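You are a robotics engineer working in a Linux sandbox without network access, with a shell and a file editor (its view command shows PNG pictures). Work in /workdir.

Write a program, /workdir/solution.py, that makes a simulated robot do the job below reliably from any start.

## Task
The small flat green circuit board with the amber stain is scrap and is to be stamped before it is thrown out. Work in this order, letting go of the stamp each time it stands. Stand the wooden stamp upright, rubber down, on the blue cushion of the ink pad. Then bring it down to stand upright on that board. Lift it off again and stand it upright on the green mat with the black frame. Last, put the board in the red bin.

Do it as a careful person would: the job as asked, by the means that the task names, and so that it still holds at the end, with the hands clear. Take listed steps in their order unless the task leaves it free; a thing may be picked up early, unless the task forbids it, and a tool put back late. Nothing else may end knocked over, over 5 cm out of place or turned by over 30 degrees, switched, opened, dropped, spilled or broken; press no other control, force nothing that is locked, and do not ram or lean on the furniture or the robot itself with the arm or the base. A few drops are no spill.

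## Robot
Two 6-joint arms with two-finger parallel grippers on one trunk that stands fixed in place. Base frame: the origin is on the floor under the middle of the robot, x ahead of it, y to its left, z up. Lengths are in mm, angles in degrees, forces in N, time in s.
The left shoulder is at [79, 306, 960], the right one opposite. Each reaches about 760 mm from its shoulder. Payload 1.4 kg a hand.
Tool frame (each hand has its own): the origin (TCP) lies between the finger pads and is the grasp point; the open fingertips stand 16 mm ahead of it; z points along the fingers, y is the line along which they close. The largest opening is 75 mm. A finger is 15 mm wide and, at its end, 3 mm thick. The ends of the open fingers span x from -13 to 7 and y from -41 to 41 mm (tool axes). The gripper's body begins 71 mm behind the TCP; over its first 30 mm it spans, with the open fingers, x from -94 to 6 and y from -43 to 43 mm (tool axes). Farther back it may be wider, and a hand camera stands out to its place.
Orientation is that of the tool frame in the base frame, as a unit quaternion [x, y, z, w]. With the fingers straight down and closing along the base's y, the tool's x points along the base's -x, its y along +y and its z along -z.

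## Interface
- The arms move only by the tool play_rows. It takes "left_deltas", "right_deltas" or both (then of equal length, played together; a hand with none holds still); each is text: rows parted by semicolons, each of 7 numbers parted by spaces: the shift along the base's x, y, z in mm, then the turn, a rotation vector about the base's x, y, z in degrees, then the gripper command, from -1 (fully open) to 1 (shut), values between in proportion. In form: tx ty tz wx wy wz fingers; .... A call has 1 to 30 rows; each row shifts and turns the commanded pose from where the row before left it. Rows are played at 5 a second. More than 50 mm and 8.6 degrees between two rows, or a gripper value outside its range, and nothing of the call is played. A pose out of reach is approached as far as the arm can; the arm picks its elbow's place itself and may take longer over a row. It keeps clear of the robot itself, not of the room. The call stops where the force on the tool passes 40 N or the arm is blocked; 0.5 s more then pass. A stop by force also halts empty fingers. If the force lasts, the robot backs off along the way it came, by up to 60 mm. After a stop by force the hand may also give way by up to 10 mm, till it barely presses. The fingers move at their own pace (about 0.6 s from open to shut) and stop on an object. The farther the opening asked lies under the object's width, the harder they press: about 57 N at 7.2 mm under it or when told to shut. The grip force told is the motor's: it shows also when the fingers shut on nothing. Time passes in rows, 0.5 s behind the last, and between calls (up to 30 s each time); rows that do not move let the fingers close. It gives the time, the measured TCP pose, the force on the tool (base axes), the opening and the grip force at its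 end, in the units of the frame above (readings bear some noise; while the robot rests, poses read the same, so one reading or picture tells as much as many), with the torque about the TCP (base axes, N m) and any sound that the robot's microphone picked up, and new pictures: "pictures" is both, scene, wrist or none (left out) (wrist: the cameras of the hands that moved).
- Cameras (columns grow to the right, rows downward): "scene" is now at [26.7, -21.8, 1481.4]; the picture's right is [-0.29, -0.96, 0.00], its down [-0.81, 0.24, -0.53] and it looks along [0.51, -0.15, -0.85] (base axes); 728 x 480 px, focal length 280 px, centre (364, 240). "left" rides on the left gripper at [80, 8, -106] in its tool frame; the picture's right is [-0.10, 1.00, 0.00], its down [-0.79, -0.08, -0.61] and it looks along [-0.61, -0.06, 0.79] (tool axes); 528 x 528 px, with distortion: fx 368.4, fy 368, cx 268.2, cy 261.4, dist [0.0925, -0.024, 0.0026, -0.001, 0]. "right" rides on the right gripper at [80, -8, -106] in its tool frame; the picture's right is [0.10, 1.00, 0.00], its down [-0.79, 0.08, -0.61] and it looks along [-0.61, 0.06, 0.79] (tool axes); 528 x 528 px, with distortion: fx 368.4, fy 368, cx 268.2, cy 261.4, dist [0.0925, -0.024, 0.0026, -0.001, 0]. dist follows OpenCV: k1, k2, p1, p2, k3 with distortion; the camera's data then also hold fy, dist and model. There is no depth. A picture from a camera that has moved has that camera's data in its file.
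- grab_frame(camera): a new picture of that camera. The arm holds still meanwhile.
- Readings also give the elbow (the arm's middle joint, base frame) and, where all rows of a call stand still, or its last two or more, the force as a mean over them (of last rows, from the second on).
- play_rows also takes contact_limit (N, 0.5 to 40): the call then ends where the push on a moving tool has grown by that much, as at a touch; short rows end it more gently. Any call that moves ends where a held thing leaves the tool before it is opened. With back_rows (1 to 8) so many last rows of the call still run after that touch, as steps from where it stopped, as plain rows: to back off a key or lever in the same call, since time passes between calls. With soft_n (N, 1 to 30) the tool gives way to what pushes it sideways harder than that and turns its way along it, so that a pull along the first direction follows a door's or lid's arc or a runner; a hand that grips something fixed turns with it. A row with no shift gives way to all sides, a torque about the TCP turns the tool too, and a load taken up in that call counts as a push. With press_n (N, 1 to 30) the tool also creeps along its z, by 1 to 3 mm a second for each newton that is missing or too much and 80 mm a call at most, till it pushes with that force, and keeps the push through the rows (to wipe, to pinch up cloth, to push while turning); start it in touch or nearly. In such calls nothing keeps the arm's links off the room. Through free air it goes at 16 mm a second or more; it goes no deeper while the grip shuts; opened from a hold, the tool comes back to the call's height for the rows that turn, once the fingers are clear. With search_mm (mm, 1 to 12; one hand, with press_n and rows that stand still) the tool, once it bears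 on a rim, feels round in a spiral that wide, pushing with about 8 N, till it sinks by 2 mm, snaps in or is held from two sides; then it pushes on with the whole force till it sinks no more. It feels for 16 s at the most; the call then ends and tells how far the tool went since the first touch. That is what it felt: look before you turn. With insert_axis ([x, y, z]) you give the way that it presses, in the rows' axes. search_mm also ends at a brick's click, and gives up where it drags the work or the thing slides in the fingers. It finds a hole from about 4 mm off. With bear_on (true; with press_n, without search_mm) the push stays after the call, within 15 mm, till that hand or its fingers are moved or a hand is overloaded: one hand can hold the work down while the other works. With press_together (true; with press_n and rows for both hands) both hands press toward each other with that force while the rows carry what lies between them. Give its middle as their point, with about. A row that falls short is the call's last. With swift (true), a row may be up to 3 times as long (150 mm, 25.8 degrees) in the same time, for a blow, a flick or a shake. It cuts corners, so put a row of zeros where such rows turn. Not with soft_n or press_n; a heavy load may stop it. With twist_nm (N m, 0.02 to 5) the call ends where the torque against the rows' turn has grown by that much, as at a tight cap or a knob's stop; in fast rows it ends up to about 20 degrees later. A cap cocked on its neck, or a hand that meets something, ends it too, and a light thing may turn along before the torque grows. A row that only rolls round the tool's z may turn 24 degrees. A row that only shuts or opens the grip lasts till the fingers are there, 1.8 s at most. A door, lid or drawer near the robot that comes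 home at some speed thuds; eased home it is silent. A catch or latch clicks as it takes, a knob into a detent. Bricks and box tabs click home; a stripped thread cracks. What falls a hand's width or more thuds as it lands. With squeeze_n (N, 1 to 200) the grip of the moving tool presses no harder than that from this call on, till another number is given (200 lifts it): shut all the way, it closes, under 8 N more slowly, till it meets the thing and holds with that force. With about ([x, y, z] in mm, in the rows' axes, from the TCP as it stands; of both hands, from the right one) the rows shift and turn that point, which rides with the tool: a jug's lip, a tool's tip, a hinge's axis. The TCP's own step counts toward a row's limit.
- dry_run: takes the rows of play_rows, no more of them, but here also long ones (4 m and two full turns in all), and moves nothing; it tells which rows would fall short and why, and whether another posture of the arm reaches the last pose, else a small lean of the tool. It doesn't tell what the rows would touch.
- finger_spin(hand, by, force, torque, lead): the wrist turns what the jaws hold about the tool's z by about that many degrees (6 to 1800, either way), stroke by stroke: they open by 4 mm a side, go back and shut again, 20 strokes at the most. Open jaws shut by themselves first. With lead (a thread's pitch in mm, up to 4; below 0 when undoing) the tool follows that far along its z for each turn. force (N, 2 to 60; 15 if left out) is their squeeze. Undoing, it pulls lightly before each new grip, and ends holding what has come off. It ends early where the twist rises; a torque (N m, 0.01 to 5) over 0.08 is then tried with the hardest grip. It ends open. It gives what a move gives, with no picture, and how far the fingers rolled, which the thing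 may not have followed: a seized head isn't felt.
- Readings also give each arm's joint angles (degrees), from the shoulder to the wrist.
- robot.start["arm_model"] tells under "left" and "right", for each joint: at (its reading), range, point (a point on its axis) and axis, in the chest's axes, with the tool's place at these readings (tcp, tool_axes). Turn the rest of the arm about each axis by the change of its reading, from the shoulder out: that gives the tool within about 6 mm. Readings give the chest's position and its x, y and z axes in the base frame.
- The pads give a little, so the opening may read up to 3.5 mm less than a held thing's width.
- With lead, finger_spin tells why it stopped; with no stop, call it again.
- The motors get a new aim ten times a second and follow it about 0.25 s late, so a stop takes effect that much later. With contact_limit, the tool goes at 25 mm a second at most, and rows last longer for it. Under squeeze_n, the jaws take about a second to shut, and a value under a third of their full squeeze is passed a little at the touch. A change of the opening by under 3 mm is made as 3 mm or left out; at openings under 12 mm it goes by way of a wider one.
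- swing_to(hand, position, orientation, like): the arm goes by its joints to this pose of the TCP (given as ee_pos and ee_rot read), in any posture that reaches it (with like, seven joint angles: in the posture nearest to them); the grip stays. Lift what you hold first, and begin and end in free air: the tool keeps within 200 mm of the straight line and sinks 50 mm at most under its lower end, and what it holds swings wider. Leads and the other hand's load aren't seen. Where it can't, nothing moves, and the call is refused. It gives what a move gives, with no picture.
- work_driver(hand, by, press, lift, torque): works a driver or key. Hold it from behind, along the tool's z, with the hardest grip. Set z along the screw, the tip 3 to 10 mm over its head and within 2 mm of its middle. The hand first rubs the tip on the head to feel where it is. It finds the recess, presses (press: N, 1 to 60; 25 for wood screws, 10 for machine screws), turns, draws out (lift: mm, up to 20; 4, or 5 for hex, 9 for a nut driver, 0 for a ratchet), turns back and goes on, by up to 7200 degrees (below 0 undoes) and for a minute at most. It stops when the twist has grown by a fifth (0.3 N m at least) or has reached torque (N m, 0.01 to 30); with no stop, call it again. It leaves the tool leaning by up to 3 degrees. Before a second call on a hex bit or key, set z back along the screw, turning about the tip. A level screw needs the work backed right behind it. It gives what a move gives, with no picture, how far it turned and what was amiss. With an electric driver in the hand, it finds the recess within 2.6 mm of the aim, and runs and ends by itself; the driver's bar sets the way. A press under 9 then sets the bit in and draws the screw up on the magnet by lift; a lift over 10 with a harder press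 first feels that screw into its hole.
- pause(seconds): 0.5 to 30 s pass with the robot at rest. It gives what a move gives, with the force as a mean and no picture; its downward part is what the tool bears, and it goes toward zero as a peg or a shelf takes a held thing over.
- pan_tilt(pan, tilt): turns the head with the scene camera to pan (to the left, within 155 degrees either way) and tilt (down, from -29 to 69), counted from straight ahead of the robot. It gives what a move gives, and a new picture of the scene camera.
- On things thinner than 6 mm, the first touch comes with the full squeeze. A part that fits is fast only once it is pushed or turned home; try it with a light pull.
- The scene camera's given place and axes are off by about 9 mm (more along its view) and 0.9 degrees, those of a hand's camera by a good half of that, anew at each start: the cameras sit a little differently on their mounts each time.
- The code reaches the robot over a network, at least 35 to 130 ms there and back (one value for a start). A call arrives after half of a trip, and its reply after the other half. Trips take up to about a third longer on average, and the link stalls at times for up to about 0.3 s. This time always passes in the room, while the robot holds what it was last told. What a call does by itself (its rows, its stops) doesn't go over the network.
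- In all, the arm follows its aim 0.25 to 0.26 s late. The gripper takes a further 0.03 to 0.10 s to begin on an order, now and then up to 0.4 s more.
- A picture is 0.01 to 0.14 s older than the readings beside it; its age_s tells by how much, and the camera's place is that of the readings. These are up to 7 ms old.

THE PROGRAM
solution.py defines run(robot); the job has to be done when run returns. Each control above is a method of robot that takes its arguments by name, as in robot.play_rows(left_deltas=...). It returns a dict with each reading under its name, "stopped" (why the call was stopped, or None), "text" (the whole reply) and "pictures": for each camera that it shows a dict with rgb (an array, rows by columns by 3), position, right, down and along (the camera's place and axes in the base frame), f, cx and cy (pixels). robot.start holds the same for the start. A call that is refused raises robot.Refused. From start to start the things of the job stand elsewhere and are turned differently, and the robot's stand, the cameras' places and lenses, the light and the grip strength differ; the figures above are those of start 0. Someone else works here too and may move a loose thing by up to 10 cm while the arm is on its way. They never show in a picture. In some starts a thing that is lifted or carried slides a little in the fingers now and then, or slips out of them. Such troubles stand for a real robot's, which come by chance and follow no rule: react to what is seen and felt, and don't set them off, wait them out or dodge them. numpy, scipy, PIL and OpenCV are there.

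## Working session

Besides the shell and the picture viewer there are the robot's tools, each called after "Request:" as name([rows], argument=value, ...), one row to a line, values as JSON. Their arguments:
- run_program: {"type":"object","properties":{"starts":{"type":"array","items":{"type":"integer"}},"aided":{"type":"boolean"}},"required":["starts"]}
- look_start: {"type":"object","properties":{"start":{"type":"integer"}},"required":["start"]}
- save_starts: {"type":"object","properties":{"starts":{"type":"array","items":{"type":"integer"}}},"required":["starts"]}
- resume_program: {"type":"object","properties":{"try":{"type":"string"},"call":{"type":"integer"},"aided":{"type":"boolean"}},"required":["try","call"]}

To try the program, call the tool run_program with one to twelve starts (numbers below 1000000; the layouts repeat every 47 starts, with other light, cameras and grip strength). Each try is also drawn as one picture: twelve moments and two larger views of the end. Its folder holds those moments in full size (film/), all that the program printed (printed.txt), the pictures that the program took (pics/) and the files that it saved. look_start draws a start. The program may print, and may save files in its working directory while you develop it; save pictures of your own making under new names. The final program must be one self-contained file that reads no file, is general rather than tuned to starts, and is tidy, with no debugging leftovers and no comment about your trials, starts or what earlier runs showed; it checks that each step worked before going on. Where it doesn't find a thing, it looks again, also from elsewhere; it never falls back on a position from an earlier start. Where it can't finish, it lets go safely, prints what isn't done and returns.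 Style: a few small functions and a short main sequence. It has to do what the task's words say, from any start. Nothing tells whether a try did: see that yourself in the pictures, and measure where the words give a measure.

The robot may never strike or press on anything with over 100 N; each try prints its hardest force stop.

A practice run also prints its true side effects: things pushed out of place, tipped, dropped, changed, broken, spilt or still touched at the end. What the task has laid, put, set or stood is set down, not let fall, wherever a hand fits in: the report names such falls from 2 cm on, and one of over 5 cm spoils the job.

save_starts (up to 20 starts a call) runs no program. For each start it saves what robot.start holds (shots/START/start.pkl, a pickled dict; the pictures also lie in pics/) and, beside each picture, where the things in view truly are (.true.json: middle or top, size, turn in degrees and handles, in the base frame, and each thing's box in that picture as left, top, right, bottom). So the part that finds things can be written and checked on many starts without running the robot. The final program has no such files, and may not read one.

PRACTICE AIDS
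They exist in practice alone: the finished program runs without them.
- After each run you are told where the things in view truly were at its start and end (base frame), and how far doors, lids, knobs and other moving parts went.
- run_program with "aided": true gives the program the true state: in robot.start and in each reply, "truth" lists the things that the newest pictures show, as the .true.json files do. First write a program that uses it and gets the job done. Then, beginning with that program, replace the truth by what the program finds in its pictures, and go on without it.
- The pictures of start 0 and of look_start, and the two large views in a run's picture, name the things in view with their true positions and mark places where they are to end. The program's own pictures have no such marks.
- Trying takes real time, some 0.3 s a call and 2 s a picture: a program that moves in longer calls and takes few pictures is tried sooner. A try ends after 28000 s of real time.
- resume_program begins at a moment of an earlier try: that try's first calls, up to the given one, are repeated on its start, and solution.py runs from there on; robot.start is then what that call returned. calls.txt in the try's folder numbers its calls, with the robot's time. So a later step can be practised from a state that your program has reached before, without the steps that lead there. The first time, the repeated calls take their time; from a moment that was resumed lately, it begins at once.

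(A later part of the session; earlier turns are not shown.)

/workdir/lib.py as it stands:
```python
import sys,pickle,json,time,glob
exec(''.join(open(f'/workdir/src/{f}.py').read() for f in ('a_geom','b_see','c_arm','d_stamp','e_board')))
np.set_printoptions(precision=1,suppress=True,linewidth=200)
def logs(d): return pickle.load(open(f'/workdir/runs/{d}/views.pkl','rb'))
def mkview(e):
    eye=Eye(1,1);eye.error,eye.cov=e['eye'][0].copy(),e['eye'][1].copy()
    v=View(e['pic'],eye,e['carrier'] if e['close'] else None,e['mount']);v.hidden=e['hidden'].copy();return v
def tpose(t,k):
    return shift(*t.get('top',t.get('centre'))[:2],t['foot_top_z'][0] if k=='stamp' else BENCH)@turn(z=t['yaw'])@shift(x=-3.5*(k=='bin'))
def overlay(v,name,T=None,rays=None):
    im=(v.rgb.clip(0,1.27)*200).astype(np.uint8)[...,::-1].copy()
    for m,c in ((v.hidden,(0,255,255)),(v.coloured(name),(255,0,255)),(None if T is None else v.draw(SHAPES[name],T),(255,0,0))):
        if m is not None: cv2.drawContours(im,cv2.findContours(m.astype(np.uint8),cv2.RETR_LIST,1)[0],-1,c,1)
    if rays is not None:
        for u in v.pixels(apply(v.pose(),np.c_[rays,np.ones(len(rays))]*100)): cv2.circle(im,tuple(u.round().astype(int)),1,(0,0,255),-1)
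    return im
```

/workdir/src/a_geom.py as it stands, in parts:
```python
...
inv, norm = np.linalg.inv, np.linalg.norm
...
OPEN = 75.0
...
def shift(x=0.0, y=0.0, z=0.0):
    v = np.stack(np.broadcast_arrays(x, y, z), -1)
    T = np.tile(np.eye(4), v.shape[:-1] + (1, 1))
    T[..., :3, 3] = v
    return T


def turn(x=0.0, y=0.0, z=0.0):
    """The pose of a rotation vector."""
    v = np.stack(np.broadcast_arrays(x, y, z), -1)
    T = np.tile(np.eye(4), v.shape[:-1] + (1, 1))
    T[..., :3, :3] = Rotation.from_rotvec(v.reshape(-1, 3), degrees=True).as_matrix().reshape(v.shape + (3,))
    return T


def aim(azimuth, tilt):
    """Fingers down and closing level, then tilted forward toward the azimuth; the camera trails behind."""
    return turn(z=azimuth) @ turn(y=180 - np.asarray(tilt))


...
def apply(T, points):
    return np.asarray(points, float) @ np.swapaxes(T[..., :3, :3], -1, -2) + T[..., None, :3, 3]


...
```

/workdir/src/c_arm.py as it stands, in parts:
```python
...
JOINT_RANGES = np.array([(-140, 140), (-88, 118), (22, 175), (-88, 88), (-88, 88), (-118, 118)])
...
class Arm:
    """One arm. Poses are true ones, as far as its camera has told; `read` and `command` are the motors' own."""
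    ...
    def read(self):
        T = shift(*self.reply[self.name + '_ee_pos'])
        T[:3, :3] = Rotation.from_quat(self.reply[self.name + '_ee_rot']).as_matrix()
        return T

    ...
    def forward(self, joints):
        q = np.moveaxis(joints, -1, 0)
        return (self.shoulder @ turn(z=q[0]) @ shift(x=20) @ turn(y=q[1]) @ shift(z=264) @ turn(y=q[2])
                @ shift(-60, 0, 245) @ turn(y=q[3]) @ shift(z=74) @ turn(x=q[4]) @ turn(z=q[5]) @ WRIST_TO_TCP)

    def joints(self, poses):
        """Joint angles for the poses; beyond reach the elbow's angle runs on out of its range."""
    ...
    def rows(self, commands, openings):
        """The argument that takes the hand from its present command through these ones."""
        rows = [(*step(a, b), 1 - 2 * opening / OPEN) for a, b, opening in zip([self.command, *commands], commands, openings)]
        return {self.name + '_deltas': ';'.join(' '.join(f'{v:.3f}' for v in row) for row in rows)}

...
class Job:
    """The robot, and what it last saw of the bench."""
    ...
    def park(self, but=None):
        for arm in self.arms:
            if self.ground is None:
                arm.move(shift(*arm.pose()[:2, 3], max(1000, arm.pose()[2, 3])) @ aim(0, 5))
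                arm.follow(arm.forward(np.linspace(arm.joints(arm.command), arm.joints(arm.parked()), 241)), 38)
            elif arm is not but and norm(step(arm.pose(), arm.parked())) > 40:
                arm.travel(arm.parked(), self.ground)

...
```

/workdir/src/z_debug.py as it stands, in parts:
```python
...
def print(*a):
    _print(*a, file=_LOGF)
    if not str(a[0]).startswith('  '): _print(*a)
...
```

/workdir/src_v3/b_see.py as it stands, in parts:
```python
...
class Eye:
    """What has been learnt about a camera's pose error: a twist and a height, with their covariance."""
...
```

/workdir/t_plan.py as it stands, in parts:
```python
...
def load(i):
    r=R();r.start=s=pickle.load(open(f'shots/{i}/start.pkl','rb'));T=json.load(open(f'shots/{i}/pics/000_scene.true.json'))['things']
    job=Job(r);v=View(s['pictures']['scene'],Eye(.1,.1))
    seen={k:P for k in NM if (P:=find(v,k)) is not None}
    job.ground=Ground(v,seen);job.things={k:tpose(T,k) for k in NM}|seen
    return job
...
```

```bash
cd /workdir && grep -h "board plan\|slide plan\|  slid \|^Setback\|find board hand\|  edge" runs/023_start26/log.txt | sed 's/find board hand//;s/true z.*tilt//;s/lean [0-9.]*//' | cut -c1-130 | head -48
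```

```text
  59  ov 0.99 [ 475.6 -197.3  885. ] yaw -3  err [ 5.6 -3.3] 1  0 [-1.1 -7.   0.3  7.7]
  59  ov 0.99 [ 471.8 -191.7  885. ] yaw -3  err [1.8 2.3] 1  0 [ 1.2 -5.9 -1.5 10.4]
  59  ov 0.94 [ 477.2 -216.6  885.4] yaw -3  err [  7.2 -22.6] 1  0 [ 1.  -6.2 -1.   9.5]
  75  ov 0.99 [ 481.  -206.9  885.1] yaw -4  err [ 11.  -12.9] -0  0 [-4.8 -3.2  4.7 11. ]
  133  ov 0.99 [ 475.5 -197.9  885.1] yaw -4  err [ 5.5 -3.9] 0  0 [-0.9 -7.1  1.1  7.1]
  edge 0 None
  board plan: here 263983507599.53 there 1.48 0.0 inside 162 goal 42.0 0.0 0.0
  slide plan 1 0.16 0.0 0.0 50.0 20.0
  138  ov 0.99 [ 474.3 -196.2  885.1] yaw -4  err [ 4.3 -2.2] 0  0 [ 2.9 -5.9 -0.2  6.3]
  slid [-87.3   2.2  -1.6   2.2  -5.   -0.1] asked [-88.3   0.   -0.1  -0.1   0.   -0.1]
  150  ov 0.99 [ 390.7 -195.4  885. ] yaw -4  err [ 5.7 -6.4] 0  0 [ 0.2 -6.8  0.1  7.8]
  edge 63 321.8000000000003
  board plan: here 89.92 there 1.06 0.02 inside 69 goal 38.0 0.0 0.0
  slide plan 1 0.21 0.0 0.0 0.0 10.0
  155  ov 1.00 [ 390.6 -195.4  885. ] yaw -3  err [ 5.6 -6.4] 1  0 [-2.  -7.  -0.1  3. ]
  slid [-29.3   1.   -2.2  -0.2  -6.2  -1.2] asked [-30.9  -0.   -0.    0.1   0.   -1.1]
  167  ov 0.99 [ 364.1 -191.3  885. ] yaw -4  err [ 5.1 -5.3] 1  0 [-1.2 -7.2 -0.1  6.5]
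  edge 88 321.2000000000005
  board plan: here 1.26 there 1.15 0.07 inside 43 goal 38.0 30.0 0.0
  slide plan 1 0.21 0.0 0.0 0.0 10.0
  172  ov 1.00 [ 365.4 -194.3  885. ] yaw -4  err [ 6.4 -8.3] 1  0 [-2.4 -7.2 -0.   2.3]
  slid [-3.4 30.2 -0.1 -1.1 -1.5  0.5] asked [-4.9 30.  -0.   0.   0.   0.3]
  184  ov 0.99 [ 361.9 -162.   885. ] yaw -3  err [ 5.9 -6. ] 2  0 [-0.9 -7.5 -0.3  6.2]
  edge 79 321.30000000000075
  board plan: here 1.2 there 1.17 0.07 inside 41 goal 42.0 -30.0 0.0
  slide plan 1 0.21 0.0 0.0 0.0 10.0
  189  ov 1.00 [ 363.8 -166.3  885. ] yaw -4  err [  7.8 -10.3] 1  0 [-2.8 -7.1 -0.2  2.2]
  slid [  4.3 -30.7  -1.5   2.1  -5.3   0.5] asked [  1.3 -30.    0.    0.   -0.    0.4]
  204  ov 0.99 [ 369.6 -192.4  884.9] yaw -3  err [ 5.6 -5.4] 1  0 [-1.7 -7.4 -0.2  6.5]
  edge 78 321.400000000001
  board plan: here 1.84 there 0.83 0.33 inside 48 goal 30.0 -90.0 20.0
  slide plan 1 0.23 0.0 0.0 -20.0 10.0
  209  ov 1.00 [ 368.1 -194.7  885. ] yaw -3  err [ 4.1 -7.7] 1  0 [-4.2 -6.  -0.1  2.2]
  slid [-15.1 -92.2  -3.9   0.8  -7.6  20.6] asked [-16.7 -89.6   0.    0.    0.   20.6]
  223  ov 0.99 [ 358.5 -284.3  885. ] yaw 16  err [3.5 0.7] 1  0 [-2.4 -7.1  0.   6.9]
  edge 100 321.50000000000125
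  board plan: here 1.58 there 0.9 0.28 inside 37 goal 30.0 0.0 0.0
  slide plan 1 0.22 0.0 0.0 0.0 10.0
  228  ov 1.00 [ 358.6 -285.5  885. ] yaw 15  err [ 3.6 -0.5] 0  0 [-1.9 -7.5  0.2  2.4]
  slid [-3.9  0.  -2.9  0.5 -6.   1.1] asked [-7.   0.  -0.  -0.  -0.   0.9]
Setback: the board does not come to the edge.
  254  ov 0.99 [ 357.8 -283.2  885.1] yaw 17  err [3.8 1.8] 1  0 [-1.5 -7.4  0.4  7.4]
  edge 102 321.4500000000003
  board plan: here 1.48 there 0.9 0.29 inside 36 goal 30.0 0.0 0.0
  slide plan 1 0.22 0.0 0.0 0.0 10.0
  259  ov 0.99 [ 357.6 -284.3  885.2] yaw 16  err [3.6 0.7] 0  0 [-1.5 -7.6  0.3  2.9]
  slid [-3.5  0.1 -2.4  0.5 -5.7  0.3] asked [-6.2 -0.  -0.2  0.   0.   0.3]
  274  ov 0.99 [ 357.8 -285.5  884.9] yaw 17  err [ 3.8 -0.5] 1  0 [-1.5 -7.4  0.4  5.9]
```

```bash
cd /workdir && cat src/a_geom.py src/b_see.py src/c_arm.py > solution.py && cat >> solution.py <<'E'
import pickle
def run(robot):
    job = Job(robot); job.park()
    arm = job.arms[1]; rng = np.random.default_rng(1); out = []
    q0 = arm.joints(arm.command)
    while len(out) < 900:
        roll = rng.choice([90, -90])
        T = shift(330, rng.uniform(-520, 200), rng.uniform(895, 975)) @ aim(rng.uniform(-90, 90), rng.uniform(60, 76)) @ turn(z=roll + rng.uniform(-10, 10))
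        line = shift(x=np.linspace(0, -150, 25)) @ T
        q = arm.joints(line); ok = np.minimum(q - JOINT_RANGES[:, 0], JOINT_RANGES[:, 1] - q).min(1) > 0
        n = 25 if ok.all() else ok.argmin()
        if n < 8: continue
        route = np.vstack([np.linspace(q0, q[0], 6)[1:], q[:n]])
        route[:4, 1] += 15; route[:4, 2] -= 30
        r = robot.dry_run(**arm.rows(arm.forward(route), repeat(OPEN)))
        out.append((route, r['text']))
    pickle.dump((out, job.arms[0].reply['left_joint angles']), open('probe.pkl', 'wb'))
E
```

```text
(no output)
```

Request:
run_program(starts=[31], aided=true)

```text
start 31: the program ran to its end; ended at 61 s after 904 calls; force stops 0; side effects: none; picture: runs/024_start31/film.png
truly, at the start (base frame, mm): rubber stamp middle [410.0, 223.0, 924.0], turned -160.0 degrees; ink pad top [513.0, -9.0, 899.0], turned 138.0 degrees; freshly soldered board middle [464.0, -200.0, 887.0], turned 2.0 degrees; cleaning jig middle [690.0, -200.0, 889.0], turned -90.0 degrees; red reject bin middle [479.0, -503.0, 907.0], turned -122.0 degrees; route card middle [620.0, 250.0, 886.0], turned -90.0 degrees; grey screw dish middle [660.0, -430.0, 892.0], turned -90.0 degrees; hexagon socket middle [655.0, -531.0, 916.0], turned to 0.0 degrees (shut 0.0, open 360.0); driver spindle middle [655.0, -555.0, 916.0], slid to -0.0 (shut 0.0, open 8.0); ink pad middle [489.0, -36.0, 893.0], turned 138.0 degrees
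truly, at the end (base frame, mm): rubber stamp middle [410.0, 223.0, 924.0], turned -160.0 degrees; ink pad top [513.0, -9.0, 899.0], turned 138.0 degrees; freshly soldered board middle [464.0, -200.0, 887.0], turned 2.0 degrees; cleaning jig middle [690.0, -200.0, 889.0], turned -90.0 degrees; red reject bin top [480.0, -502.0, 888.0], turned -122.0 degrees; red reject bin middle [479.0, -503.0, 907.0], turned -122.0 degrees
truly, parts that move: hexagon socket turns from 0 (shut) to 360 (open) degrees: 0 at the start, 0 to 0 on the way, 0 at the end; driver spindle slides from 0 (shut) to 8 (open) mm: -0 at the start, -0 to -0 on the way, -0 at the end
```

```bash
cd /workdir && cat > t_body4.py <<'E'
from lib import *
import re
from scipy.optimize import minimize
arm=Arm.__new__(Arm); arm.shoulder=shift(60,-300,960); arm.side=-1; arm.eye=Eye(1,1)
good=[];bad=[];oth=[]
for f,k0 in (('runs/021_start31/probe.pkl',20),('runs/024_start31/probe.pkl',5)):
  for r,t in pickle.load(open(f,'rb'))[0]:
    m=re.search(r'short: row (\d+)',t)
    if not m: good+=list(r[k0:]); continue
    k=int(m.group(1))-1
    if k<=k0: continue
    good+=list(r[k0:k-1]); (bad if 'body' in t else oth if 'other' in t else []).append(r[k])
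G,Bd,O=(arm.forward(np.array(a)) for a in (good,bad,oth)); print(len(G),len(Bd),len(O))
def parts(T,p):
    x,y,z=np.moveaxis(apply(T,[(p[0],0,p[1]),(p[2],0,p[3])]),-1,0)
    own=norm([x-60,y+300,(z-p[4]).clip(0)],axis=0)-p[5:7]
    beam=np.hypot((x-p[7]).clip(0),(z-p[8]).clip(0))-p[9:11]
    return own,beam
def room(T,p): return np.min(parts(T,p),(0,-1))
p0=np.array([88,-118,-70,-135,1030,85,85,90,915,35,55.])
def cost(p): return 3*np.logaddexp(0,room(Bd,p)/2).sum()+0.3*np.logaddexp(0,-room(G,p)/2).sum()+1e-3*((p-p0)**2).sum()
r=minimize(cost,p0,method='Powell');p=r.x.round();print(p)
for q in (p0,p): print('bad',np.percentile(room(Bd,q),(0,5,25,50,75,95,100)),'good',np.percentile(room(G,q),(0,0.1,1,3)))
o,b=parts(Bd,p);print(np.bincount(np.c_[o,b].argmin(1)))
x,y,z=np.moveaxis(apply(O,[(p[0],0,p[1]),(p[2],0,p[3])]),-1,0);print('other',np.percentile(np.hypot(x-60,y-300).min(-1),(0,25,50,75,100)))
x,y,z=np.moveaxis(apply(G,[(p[0],0,p[1]),(p[2],0,p[3])]),-1,0);print('other good',np.percentile(np.hypot(x-60,y-300).min(-1),(0,0.1,1,3)))
E
python t_body4.py
```

```text
24370 343 16
[  89. -109.  -50.  -90.  970.   87.  133.  152.  871.    7.   69.]
bad [-56.7 -29.4 -19.9 -12.   -5.4  20.2  41.8] good [-41.4 -26.1 -14.6  -6.8]
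bad [-41.9 -19.6 -12.7  -8.5  -2.   11.3  57.8] good [-33.6 -16.3  -4.8   1.2]
[233  44   2  64]
other [116.9 133.  144.4 151.  175.6]
other good [ 83.8 115.7 148.7 175.8]
```

```bash
cd /workdir && cat >> t_body4.py <<'E'
import matplotlib; matplotlib.use('Agg'); import matplotlib.pyplot as plt
f,ax=plt.subplots(2,3,figsize=(16,10))
for j,(nm,pt) in enumerate((('cam',(85,0,-112)),('wrist',(-44,0,-166)),('back',(-70,0,-100)))):
    g=apply(G[::3],[pt])[:,0];b=apply(Bd,[pt])[:,0];rb=room(Bd,p)
    cls=np.c_[parts(Bd,p)].argmin(1)
    for i,(u,v) in enumerate(((1,0),(0,2))):
        ax[i,j].plot(g[:,u],g[:,v],',',c='gray'); ax[i,j].scatter(b[:,u],b[:,v],s=8+30*(rb>3),c=np.array(['r','g','b','m'])[cls]); ax[i,j].set_title(nm+(' y-x',' x-z')[i])
plt.tight_layout();plt.savefig('v/a.png',dpi=80)
E
python t_body4.py >/dev/null
```

```text
Traceback (most recent call last):
  File "/workdir/t_body4.py", line 27, in <module>
    import matplotlib; matplotlib.use('Agg'); import matplotlib.pyplot as plt
    ^^^^^^^^^^^^^^^^^
ModuleNotFoundError: No module named 'matplotlib'
```

View /workdir/v/a.png

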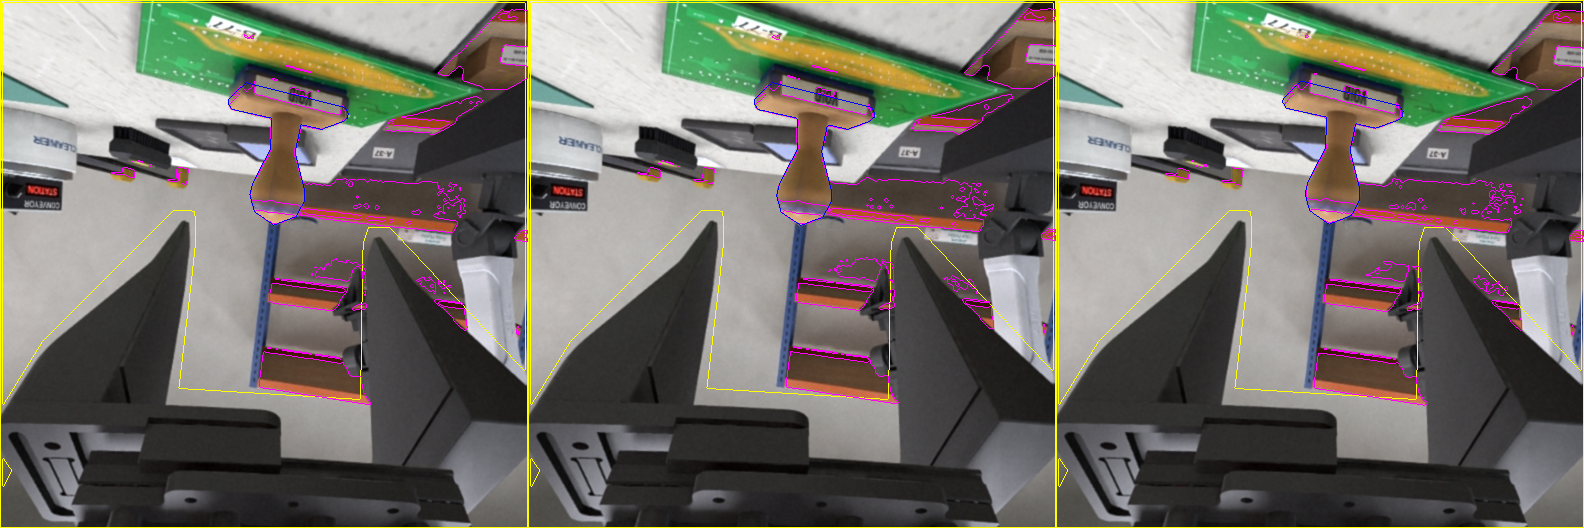

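```bash
cd /workdir && sed -i '/^import matplotlib/,$d' t_body4.py && cat >> t_body4.py <<'E'
np.set_printoptions(precision=0)
rb=room(Bd,p)
for i in np.argsort(-rb)[:60:3]: print(rb[i].round(),np.array(bad)[i],apply(Bd[i],[(0,0,0),(85,0,-112),(-44,0,-166)]).ravel())
rg=room(G,p);print('good')
for i in np.argsort(rg)[:100:10]: print(rg[i].round(),np.array(good)[i],apply(G[i],[(0,0,0),(85,0,-112),(-44,0,-166)]).ravel(),np.c_[parts(G[i:i+1],p)].argmin(1))
E
python t_body4.py | tail -31
```

```text
58.0 [ 96.  16. 116.  55.  70.   3.] [ 186.  -28.  970.   89. -120. 1014.   27.    5. 1024.]
42.0 [ 97.  13. 123.  48.  70.   6.] [ 186.  -44.  951.   88. -138.  986.   27.  -14. 1007.]
32.0 [100.   9. 133.  44.  75.  10.] [ 180.  -74.  946.   84. -174.  970.   15.  -54.  991.]
27.0 [ 98.  15. 133. -12.  66. -45.] [180.  46. 938. 118. -77. 967.  18.  19. 988.]
19.0 [101.  -4. 141.  41.  67.  -6.] [ 180. -100.  949.   98. -203.  997.   20.  -88. 1011.]
14.0 [90. 50. 75. 88. 67. 41.] [199.  39. 919.  74. -19. 947.  57. 116. 978.]
9.0 [ 97.  25. 120.  10.  74. -30.] [186.  45. 930. 102. -62. 962.  19.  50. 967.]
7.0 [ 68.  34. 122.  80.  60.  50.] [ 236. -206.  899.  104. -187.  943.  159.  -58.  940.]
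6.0 [ 55. -22. 134.  83.  62.  23.] [ 225. -307. 1019.   91. -298. 1060.  148. -176. 1100.]
5.0 [104.   0. 150.  25.  74. -11.] [ 180. -107.  927.  100. -216.  965.   13. -106.  967.]
5.0 [ 69.  29. 143. -68.   3.  92.] [199. 155. 897.  77.  91. 926. 173. -10. 938.]
3.0 [-59.   2. 131.  77. -60. -28.] [ 242. -341.  968.  114. -356. 1023.  172. -483. 1035.]
3.0 [ 92.  35. 117. -38.  51. -66.] [199. 173. 916. 165.  38. 937.  47. 108. 962.]
3.0 [ 14. -66. 174.  27.  46. -62.] [ 224. -409.  922.   99. -412.  986.  141. -280.  998.]
2.0 [-13. -59. 161.  22.  24.  15.] [ 254. -401.  936.  148. -310.  922.  164. -324. 1060.]
2.0 [ -7. -31. 162.  22. -57.  30.] [ 218. -168.  922.  100. -224.  976.  200. -318. 1003.]
2.0 [ 96.  23. 121.  17.  65. -19.] [180.  36. 905. 102. -73. 947.  22.  39. 971.]
1.0 [  3. -77. 174.  25. -52.  68.] [ 180. -138.  960.   54. -183. 1002.  136. -296. 1011.]
1.0 [ 47. -71. 173.  29.  42. -58.] [ 255. -295.  924.  151. -374.  976.  113. -243. 1006.]
0.0 [-83.  11. 132.  74. -66. -33.] [ 218. -423.  950.   91. -382.  995.   87. -522. 1000.]
good
-34.0 [ -60.  -87.  160.   58.  -41. -110.] [ 205. -394.  965.   87. -457. 1008.   75. -326. 1054.] [1]
-21.0 [   6.  -87.  165.   46.  -31. -107.] [ 242. -230.  961.  225. -360. 1012.  105. -295. 1041.] [1]
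-17.0 [-75. -67. 161.  55. -55.  36.] [ 224. -331.  961.  134. -237. 1016.   76. -362. 1043.] [1]
-16.0 [  5. -54. 136.  51. -10.  -8.] [ 242. -261. 1013.  109. -305. 1027.  155. -291. 1158.] [0]
-13.0 [ 22. -44. 162.  18. -34.  -3.] [ 207. -144.  899.  117. -251.  908.  183. -251. 1031.] [0]
-12.0 [ 45. -87. 168.  40.  38. -61.] [ 249. -297.  958.  146. -387.  992.   98. -262. 1031.] [1]
-11.0 [ -24.  -85.  170.   33.  -50. -107.] [ 274. -286.  972.  220. -413.  998.  116. -325. 1027.] [1]
-10.0 [ 80.  -2. 172. -50.  47. 116.] [ 205.  -12.  903.   73.   11.  946.   89. -128.  956.] [3]
-9.0 [ 78.  12. 161. -63.  29. 108.] [186.  73. 909.  55.  55. 955. 110. -74. 955.] [3]
-8.0 [ 78.  29. 132. -52.  23. -78.] [261. 146. 897. 265.   9. 926. 133.  46. 952.] [3]
```

```bash
cd /workdir && python - <<'E'
s=open('t_body4.py').read()
s=s[:s.index('np.set_printoptions(precision=0)')]
s=s.replace("    return own,beam","    post=np.hypot(x,y)-p[11:13]\n    return own,beam,post").replace("35,55.])","35,55.,70,110])").replace("np.c_[o,b].argmin(1)","np.c_[o,b,c].argmin(1)").replace("o,b=parts","o,b,c=parts")
s=s.replace("p0=np.array([88,-118,-70,-135,1030,85,85,90,915,35,55.","p0=np.array([89,-109,-50,-110,980,87,125,120,890,20,60.")
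open('t_body4.py','w').write(s)
E
python t_body4.py
```

```text
24370 343 16
[  88. -108.  -48. -109.  969.   88.  119.  151.  871.    7.   72.   42.   91.]
bad [-47.9 -27.5 -15.1 -11.5  -6.4   7.3  31.2] good [-42.2 -29.8 -13.3  -3.5]
bad [-41.2 -19.5 -12.6  -8.6  -2.9   5.5  33.2] good [-27.3 -15.8  -4.7   1.4]
[233  40   2  51   0  17]
other [105.  125.7 132.3 141.  162.4]
other good [ 85.1 116.9 149.  175.4]
```

```bash
cd /workdir && for s in 34 36; do echo == $s; grep -h "board plan\|^Setback\|find bin hand\|TRUE\|stands\|  heights" runs/023_start$s/log.txt | sed 's/true z.*tilt//;s/lean [0-9.]*//' | cut -c1-100 ; done; grep "stands\|TRUE" runs/023_start35/log.txt; grep -B6 "finds no way" runs/023_start33/log.txt | cut -c1-170 | head -8;  grep -B4 "finds no way" runs/023_start34/log.txt | cut -c1-170 | head -8
```

```text
== 34
  stands cushion spare 7.4
  TRUE cushion spare 10.0 tilt 0
  stands board spare 33.5
  TRUE board spare 35.0 tilt 0
  stands mat spare -0.8
  TRUE mat spare 4.0 tilt 0
Setback: the stamp does not stand upright on the mat.
  stands mat spare 13.9
  TRUE mat spare 16.0 tilt 0
  172 find bin hand ov 0.98 [ 490.6 -313.7  885.2] yaw 151  err [2.6 0. ] -0  0 [-1.   0.8  0.4  2.2
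  board plan: here 777228.82 there 0.1 0.03 inside 109 goal 34.0 0.0 0.0
  board plan: here 0.14 there 0.1 0.09 inside 38 goal 34.0 30.0 0.0
  208 find bin hand ov 0.97 [ 490.  -316.4  885.2] yaw 151  err [ 2.  -2.6] -0  0 [-1.1  0.8 -1.  -1
Setback: the board is not in the hand.
  225 find bin hand ov 0.98 [ 490.8 -314.5  885.2] yaw 152  err [2.7 1.2] -0  0 [-1.2  0.7 -0.2  2.1
  board plan: here 0.67 there 0.27 0.16 inside 26 goal 42.0 60.0 -10.0
  246 find bin hand ov 0.98 [ 512.6 -323.2  885.2] yaw 142  err [ 3.8 -2.1] 1  0 [-1.2  0.9 -1.2 -1.
Setback: the right arm finds no way.
  274 find bin hand ov 0.98 [ 511.6 -322.1  885.1] yaw 143  err [1.8 0. ] 1  0 [-0.9  0.7 -0.6  1.3]
  board plan: here 16.13 there 0.65 0.31 inside 61 goal 46.0 90.0 -30.0
  board plan: here 0.74 there 0.58 0.16 inside 50 goal 38.0 -60.0 -10.0
  317 find bin hand ov 0.98 [ 520.  -331.8  885.1] yaw 140  err [ 3.3 -1.5] 0  0 [-1.2  1.  -1.3 -1.
Setback: the board is not in the hand.
  334 find bin hand ov 0.98 [ 519.3 -328.7  885.1] yaw 141  err [2.6 1.5] 1  0 [-1.3  1.  -0.3  2.4]
  board plan: here 2.7 there 0.65 0.32 inside 34 goal 30.0 -60.0 -20.0
  board plan: here 1.78 there 0.27 0.41 inside 34 goal 42.0 120.0 -40.0
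  board plan: here 0.56 there 0.15 0.16 inside 41 goal 42.0 -60.0 -10.0
  board plan: here 0.18 there 0.17 0.13 inside 47 goal 34.0 0.0 0.0
  408 find bin hand ov 0.98 [ 534.3 -336.6  885.1] yaw 131  err [-1. -1.] -1  0 [-1.2  0.  -1.2 -0.4
  heights -5.541798737626664 0.9499007509259627
Setback: the board is not in the bin.
  441 find bin hand ov 0.99 [ 538.1 -334.9  885.1] yaw 131  err [2.8 1.7] 0  0 [-1.4  0.9 -0.1  2.5]
  board plan: here 104371628.49 there 0.49 0.23 inside 131 goal 34.0 -30.0 -30.0
  board plan: here 2.81 there 0.62 0.1 inside 55 goal 30.0 0.0 0.0
  board plan: here 0.81 there 0.49 0.31 inside 35 goal 30.0 30.0 -10.0
  498 find bin hand ov 0.98 [ 535.8 -341.1  885.1] yaw 130  err [ 0.5 -4.4] -1  0 [ 0.9  0.2 -0.5 -2
  heights -12.806186319945596 -7.014678361149436
== 36
  stands cushion spare 15.3
  TRUE cushion spare 15.0 tilt 0
  stands board spare 22.6
  TRUE board spare 34.0 tilt 0
  stands mat spare 30.6
  TRUE mat spare 32.0 tilt 0
  133 find bin hand ov 0.98 [ 518.2 -362.8  884.8] yaw 106  err [4.3 1.6] -0  0 [-0.2  2.5  0.2 -0.8
  board plan: here 2.5152042409712268e+16 there 0.79 0.23 inside 190 goal 34.0 0.0 40.0
  board plan: here 5271.39 there 0.98 0.08 inside 72 goal 30.0 0.0 0.0
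  board plan: here 1.12 there 0.97 0.14 inside 34 goal 30.0 -30.0 0.0
  188 find bin hand ov 0.99 [ 517.2 -361.4  885. ] yaw 106  err [3.2 2.9] -0  0 [-1.3  0.4 -0.5 -3.6
Setback: the board is not in the hand.
  207 find bin hand ov 0.98 [ 518.5 -362.1  884.8] yaw 106  err [4.6 2.3] 0  0 [-0.3  2.3 -0.2 -0.6]
  board plan: here 29375.85 there 1.06 0.01 inside 89 goal 38.0 0.0 0.0
  board plan: here 1.29 there 1.01 0.07 inside 43 goal 38.0 -30.0 0.0
  board plan: here 1.49 there 1.05 0.07 inside 44 goal 38.0 -30.0 0.0
  board plan: here 1.48 there 1.02 0.07 inside 44 goal 38.0 -30.0 0.0
  board plan: here 1.36 there 1.03 0.07 inside 43 goal 38.0 30.0 0.0
  board plan: here 1.58 there 1.04 0.07 inside 45 goal 38.0 -30.0 0.0
Setback: the board does not come to the edge.
  333 find bin hand ov 0.98 [ 518.3 -362.6  885. ] yaw 106  err [4.4 1.8] -0  0 [-0.   2.3  0.3 -0.8
  board plan: here 1.36 there 1.03 0.07 inside 43 goal 38.0 30.0 0.0
  board plan: here 1.34 there 1.01 0.07 inside 44 goal 38.0 -30.0 0.0
  board plan: here 1.5 there 1.03 0.07 inside 45 goal 38.0 30.0 0.0
  board plan: here 1.6 there 1.04 0.07 inside 45 goal 38.0 -30.0 0.0
  board plan: here 1.3 there 1.03 0.07 inside 43 goal 38.0 30.0 0.0
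  board plan: here 1.21 there 1.04 0.07 inside 42 goal 38.0 -30.0 0.0
Setback: the board does not come to the edge.
  469 find bin hand ov 0.98 [ 518.5 -362.6  885. ] yaw 106  err [4.6 1.8] -0  0 [-0.   2.4  0.3 -0.7
  board plan: here 1.4 there 1.03 0.07 inside 44 goal 38.0 30.0 0.0
  board plan: here 1.19 there 1.01 0.07 inside 43 goal 38.0 -30.0 0.0
Setback: the right arm stopped: out of reach.
  508 find bin hand ov 0.98 [ 518.2 -362.4  885. ] yaw 106  err [4.2 2. ] -0  0 [-0.   2.4  0.2 -0.4
  board plan: here 1.33 there 1.01 0.21 inside 42 goal 38.0 120.0 0.0
  board plan: here 1.32 there 0.98 0.27 inside 43 goal 34.0 60.0 20.0
  board plan: here 0.9 there 0.29 0.9 inside 38 goal 42.0 90.0 10.0
  board plan: here 0.29 there 0.16 0.86 inside 44 goal 42.0 60.0 10.0
  581 find bin hand ov 0.98 [ 514.  -367.8  885. ] yaw 108  err [-0.1 -3.5] 2  0 [-0.9 -0.1  1.  -8.
Setback: the board is not in the hand.
  stands cushion spare 3.3
  TRUE cushion spare 10.0 tilt 0
  stands board spare 33.8
  TRUE board spare 34.0 tilt 0
  stands mat spare -0.7
  TRUE mat spare 3.0 tilt 0
  stands mat spare 8.7
  TRUE mat spare 16.0 tilt 0
  # 358 dry_run None right hand would fall short: row 28 (row 28: joint 6 at its end (1 is at the shoulder); short by 18.0 mm and 2.0 degrees; no clear posture reaches th
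  # 359 dry_run None right hand would fall short: row 28 (row 28: joint 6 at its end (1 is at the shoulder); short by 20.0 mm and 3.0 degrees; no clear posture reaches th
  # 360 dry_run None right hand would fall short: row 28 (row 28: joint 6 at its end (1 is at the shoulder); short by 23.0 mm and 3.0 degrees; no clear posture reaches th
  # 361 dry_run None right hand would fall short: row 28 (row 28: joint 6 at its end (1 is at the shoulder); short by 13.0 mm and 2.0 degrees; no clear posture reaches th
  # 362 dry_run None right hand would fall short: row 28 (row 28: joint 6 at its end (1 is at the shoulder); short by 11.0 mm and 2.0 degrees; no clear posture reaches th
  # 363 dry_run None right hand would fall short: row 29, 30 (row 29: joint 6 at its end (1 is at the shoulder); short by 49.0 mm and 8.0 degrees; no clear posture reache
Setback: the right arm finds no way.
--
  # 258 dry_run None right hand would fall short: row 14, 18, 24, 28 (row 14: joint 4 at its end (1 is at the shoulder); short by 3.0 mm and 1.0 degrees; no clear posture
  # 259 dry_run None right hand would fall short: row 14, 18, 24, 28 (row 14: joint 4 at its end (1 is at the shoulder); short by 3.0 mm and 1.0 degrees; no clear posture
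  # 260 dry_run None right hand would fall short: row 19, 22, 25, 28 (row 19: joint 4 at its end (1 is at the shoulder); short by 4.0 mm and 1.0 degrees; no clear posture
  # 261 dry_run None right hand would fall short: row 11, 14, 17, 20, 23 (row 11: joint 4 at its end (1 is at the shoulder); short by 4.0 mm and 1.0 degrees; no clear pos
Setback: the right arm finds no way.
```

```bash
cd /workdir && for s in 34 35; do grep -h -A12 "plan mat" runs/023_start$s/log.txt | grep "plan\|track stamp hand" | head -4| cut -c1-130; grep -h -A22 "plan mat" runs/023_start$s/log.txt | grep "place\|goal" | head -2;  grep -h -B2 "stands mat" runs/023_start$s/log.txt | head -3 | cut -c1-130; done; L=runs/023_start33/log.txt; n=$(grep -n "finds no way" $L | head -1 | cut -d: -f1); head -$n $L | grep -v dry_run | tail -9 | cut -c1-170; L=runs/023_start34/log.txt; n=$(grep -n "finds no way" $L | head -1 | cut -d: -f1); head -$n $L | grep -v dry_run | tail -7 | cut -c1-170
```

```text
  plan mat right 0.62 tilt 65 5
  102 track stamp hand ov 0.88 [ 491.6 -152.5  891.3] yaw 179 lean 0.7 err [7.6 3. ] -0 true z 890.0 tilt 0 
  104 track stamp hand ov 0.80 [ 490.5 -154.2  891.4] yaw 179 lean 0.5 err [6.4 1.5] -0 true z 890.0 tilt 0 
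  107 track stamp hand ov 0.81 [ 490.9 -152.8  891.1] yaw 179 lean 1.0 err [6.4 2.7] -0 true z 890.0 tilt 0 
  place [0. 0.] 70 spare 19.0 ease 11.4
  place [0. 0.] 60 spare 19.0 ease 19.6
  128 find stamp head ov 0.72 [ 778.4 -259.3  884.9] yaw 161 lean 0.4 err [23.3 -6. ] -1 true z 888.0 tilt 0 
  128 track stamp head ov 0.71 [ 776.7 -258.6  887.7] yaw 161 lean 1.4 err [21. -5.] -1 true z 888.0 tilt 0 
  stands mat spare -0.8
  plan mat right 0.45 tilt 65 -2
  95 track stamp hand ov 0.87 [ 486.7 -215.3  887.9] yaw 15 lean 0.7 err [9.  4.3] 0 true z 890.0 tilt 0 
  97 track stamp hand ov 0.84 [ 488.3 -215.5  888.3] yaw 15 lean 0.6 err [10.3  4.1] -0 true z 890.0 tilt 0 
  100 track stamp hand ov 0.83 [ 486.9 -216.3  889.3] yaw 14 lean 0.4 err [8.9 3.4] -1 true z 890.0 tilt 0 
  place [0. 0.] -90 spare 22.0 ease 13.4
  place [0. 0.] -90 spare 22.0 ease 17.4
  121 find stamp head ov 0.81 [ 771.2 -273.8  884.3] yaw -1 lean 0.7 err [ 11.7 -22.8] -1 true z 888.0 tilt 0 
  121 track stamp head ov 0.81 [ 767.9 -272.7  887.1] yaw -1 lean 1.2 err [  8.2 -21.5] -1 true z 888.0 tilt 0 
  stands mat spare -0.7
   > 340 follow move slide_board [371.7 -33.3 943.7] lag [-2.8  0.3 38.9 -0.5  0.7  0.2] F [-0.2 -1.  -2.6] w 74.9
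   > 342 follow travel sightings [ 326.   -67.5 1011.5] lag [-47.6 -35.7  60.6  -3.4  -2.3  39.2] F [2.7 1.5 0.9] w 74.9
  343 find board hand ov 0.98 [372.5 -27.3 885. ] yaw 14 lean 0.0 err [ 6.5 -7.3] 0 true z 885.0 tilt 0 [-0.3 -4.5 -0.1  4.4]
  edge 64 322.60000000000076
  board plan: here 1.04 there 1.04 0.06 inside 50 goal 42.0 -30.0 0.0
   > 345 follow travel approach [ 275.3  -60.2 1000.2] lag [-50.2   8.8 -13.   82.1  -5.3 -85.3] F [ 0.2 -0.6  2.3] w 74.9
   * [([366.0, -20.0, 887.0], -166.0, 0, [885.0, 890.0]), ([418.0, -206.0, 907.0], -113.0, 0, [885.0, 929.0])]
  346 find board hand ov 0.97 [384.  -24.8 885. ] yaw 13 lean 0.0 err [18.  -4.8] -1 true z 885.0 tilt 0 [-3.7 -0.   2.6 15.9]
Setback: the right arm finds no way.
   > 242 follow move scoop_board [ 372.2 -188.2  993.1] lag [36.9 -0.4 35.4 -0.5  0.7 -0.2] F [-1.1 -0.1 -3.3] w 3.4
   * [([445.0, -192.0, 965.0], 27.0, 19, [932.0, 998.0]), ([506.0, -319.0, 907.0], 141.0, 0, [885.0, 929.0])]
  243 track board head ov 0.93 [ 449.6 -190.3  964.9] yaw 27 lean 18.0 err [4.6 1.7] -0 true z 932.0 tilt 19 
  in hand [-1.7 -5.8  6.   2.3  0.5 -0.9] gap [-2.7  1.1]
   > 245 follow travel approach [ 405.6 -271.  1062.9] lag [ 30.3 -83.2  65.2  14.7   3.4 -59.5] F [-3.7 -2.8 -2.4] w 3.4
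  246 find bin hand ov 0.98 [ 512.6 -323.2  885.2] yaw 142 lean 0.1 err [ 3.8 -2.1] 1 true z 885.0 tilt 0 [-1.2  0.9 -1.2 -1.4]
Setback: the right arm finds no way.
```

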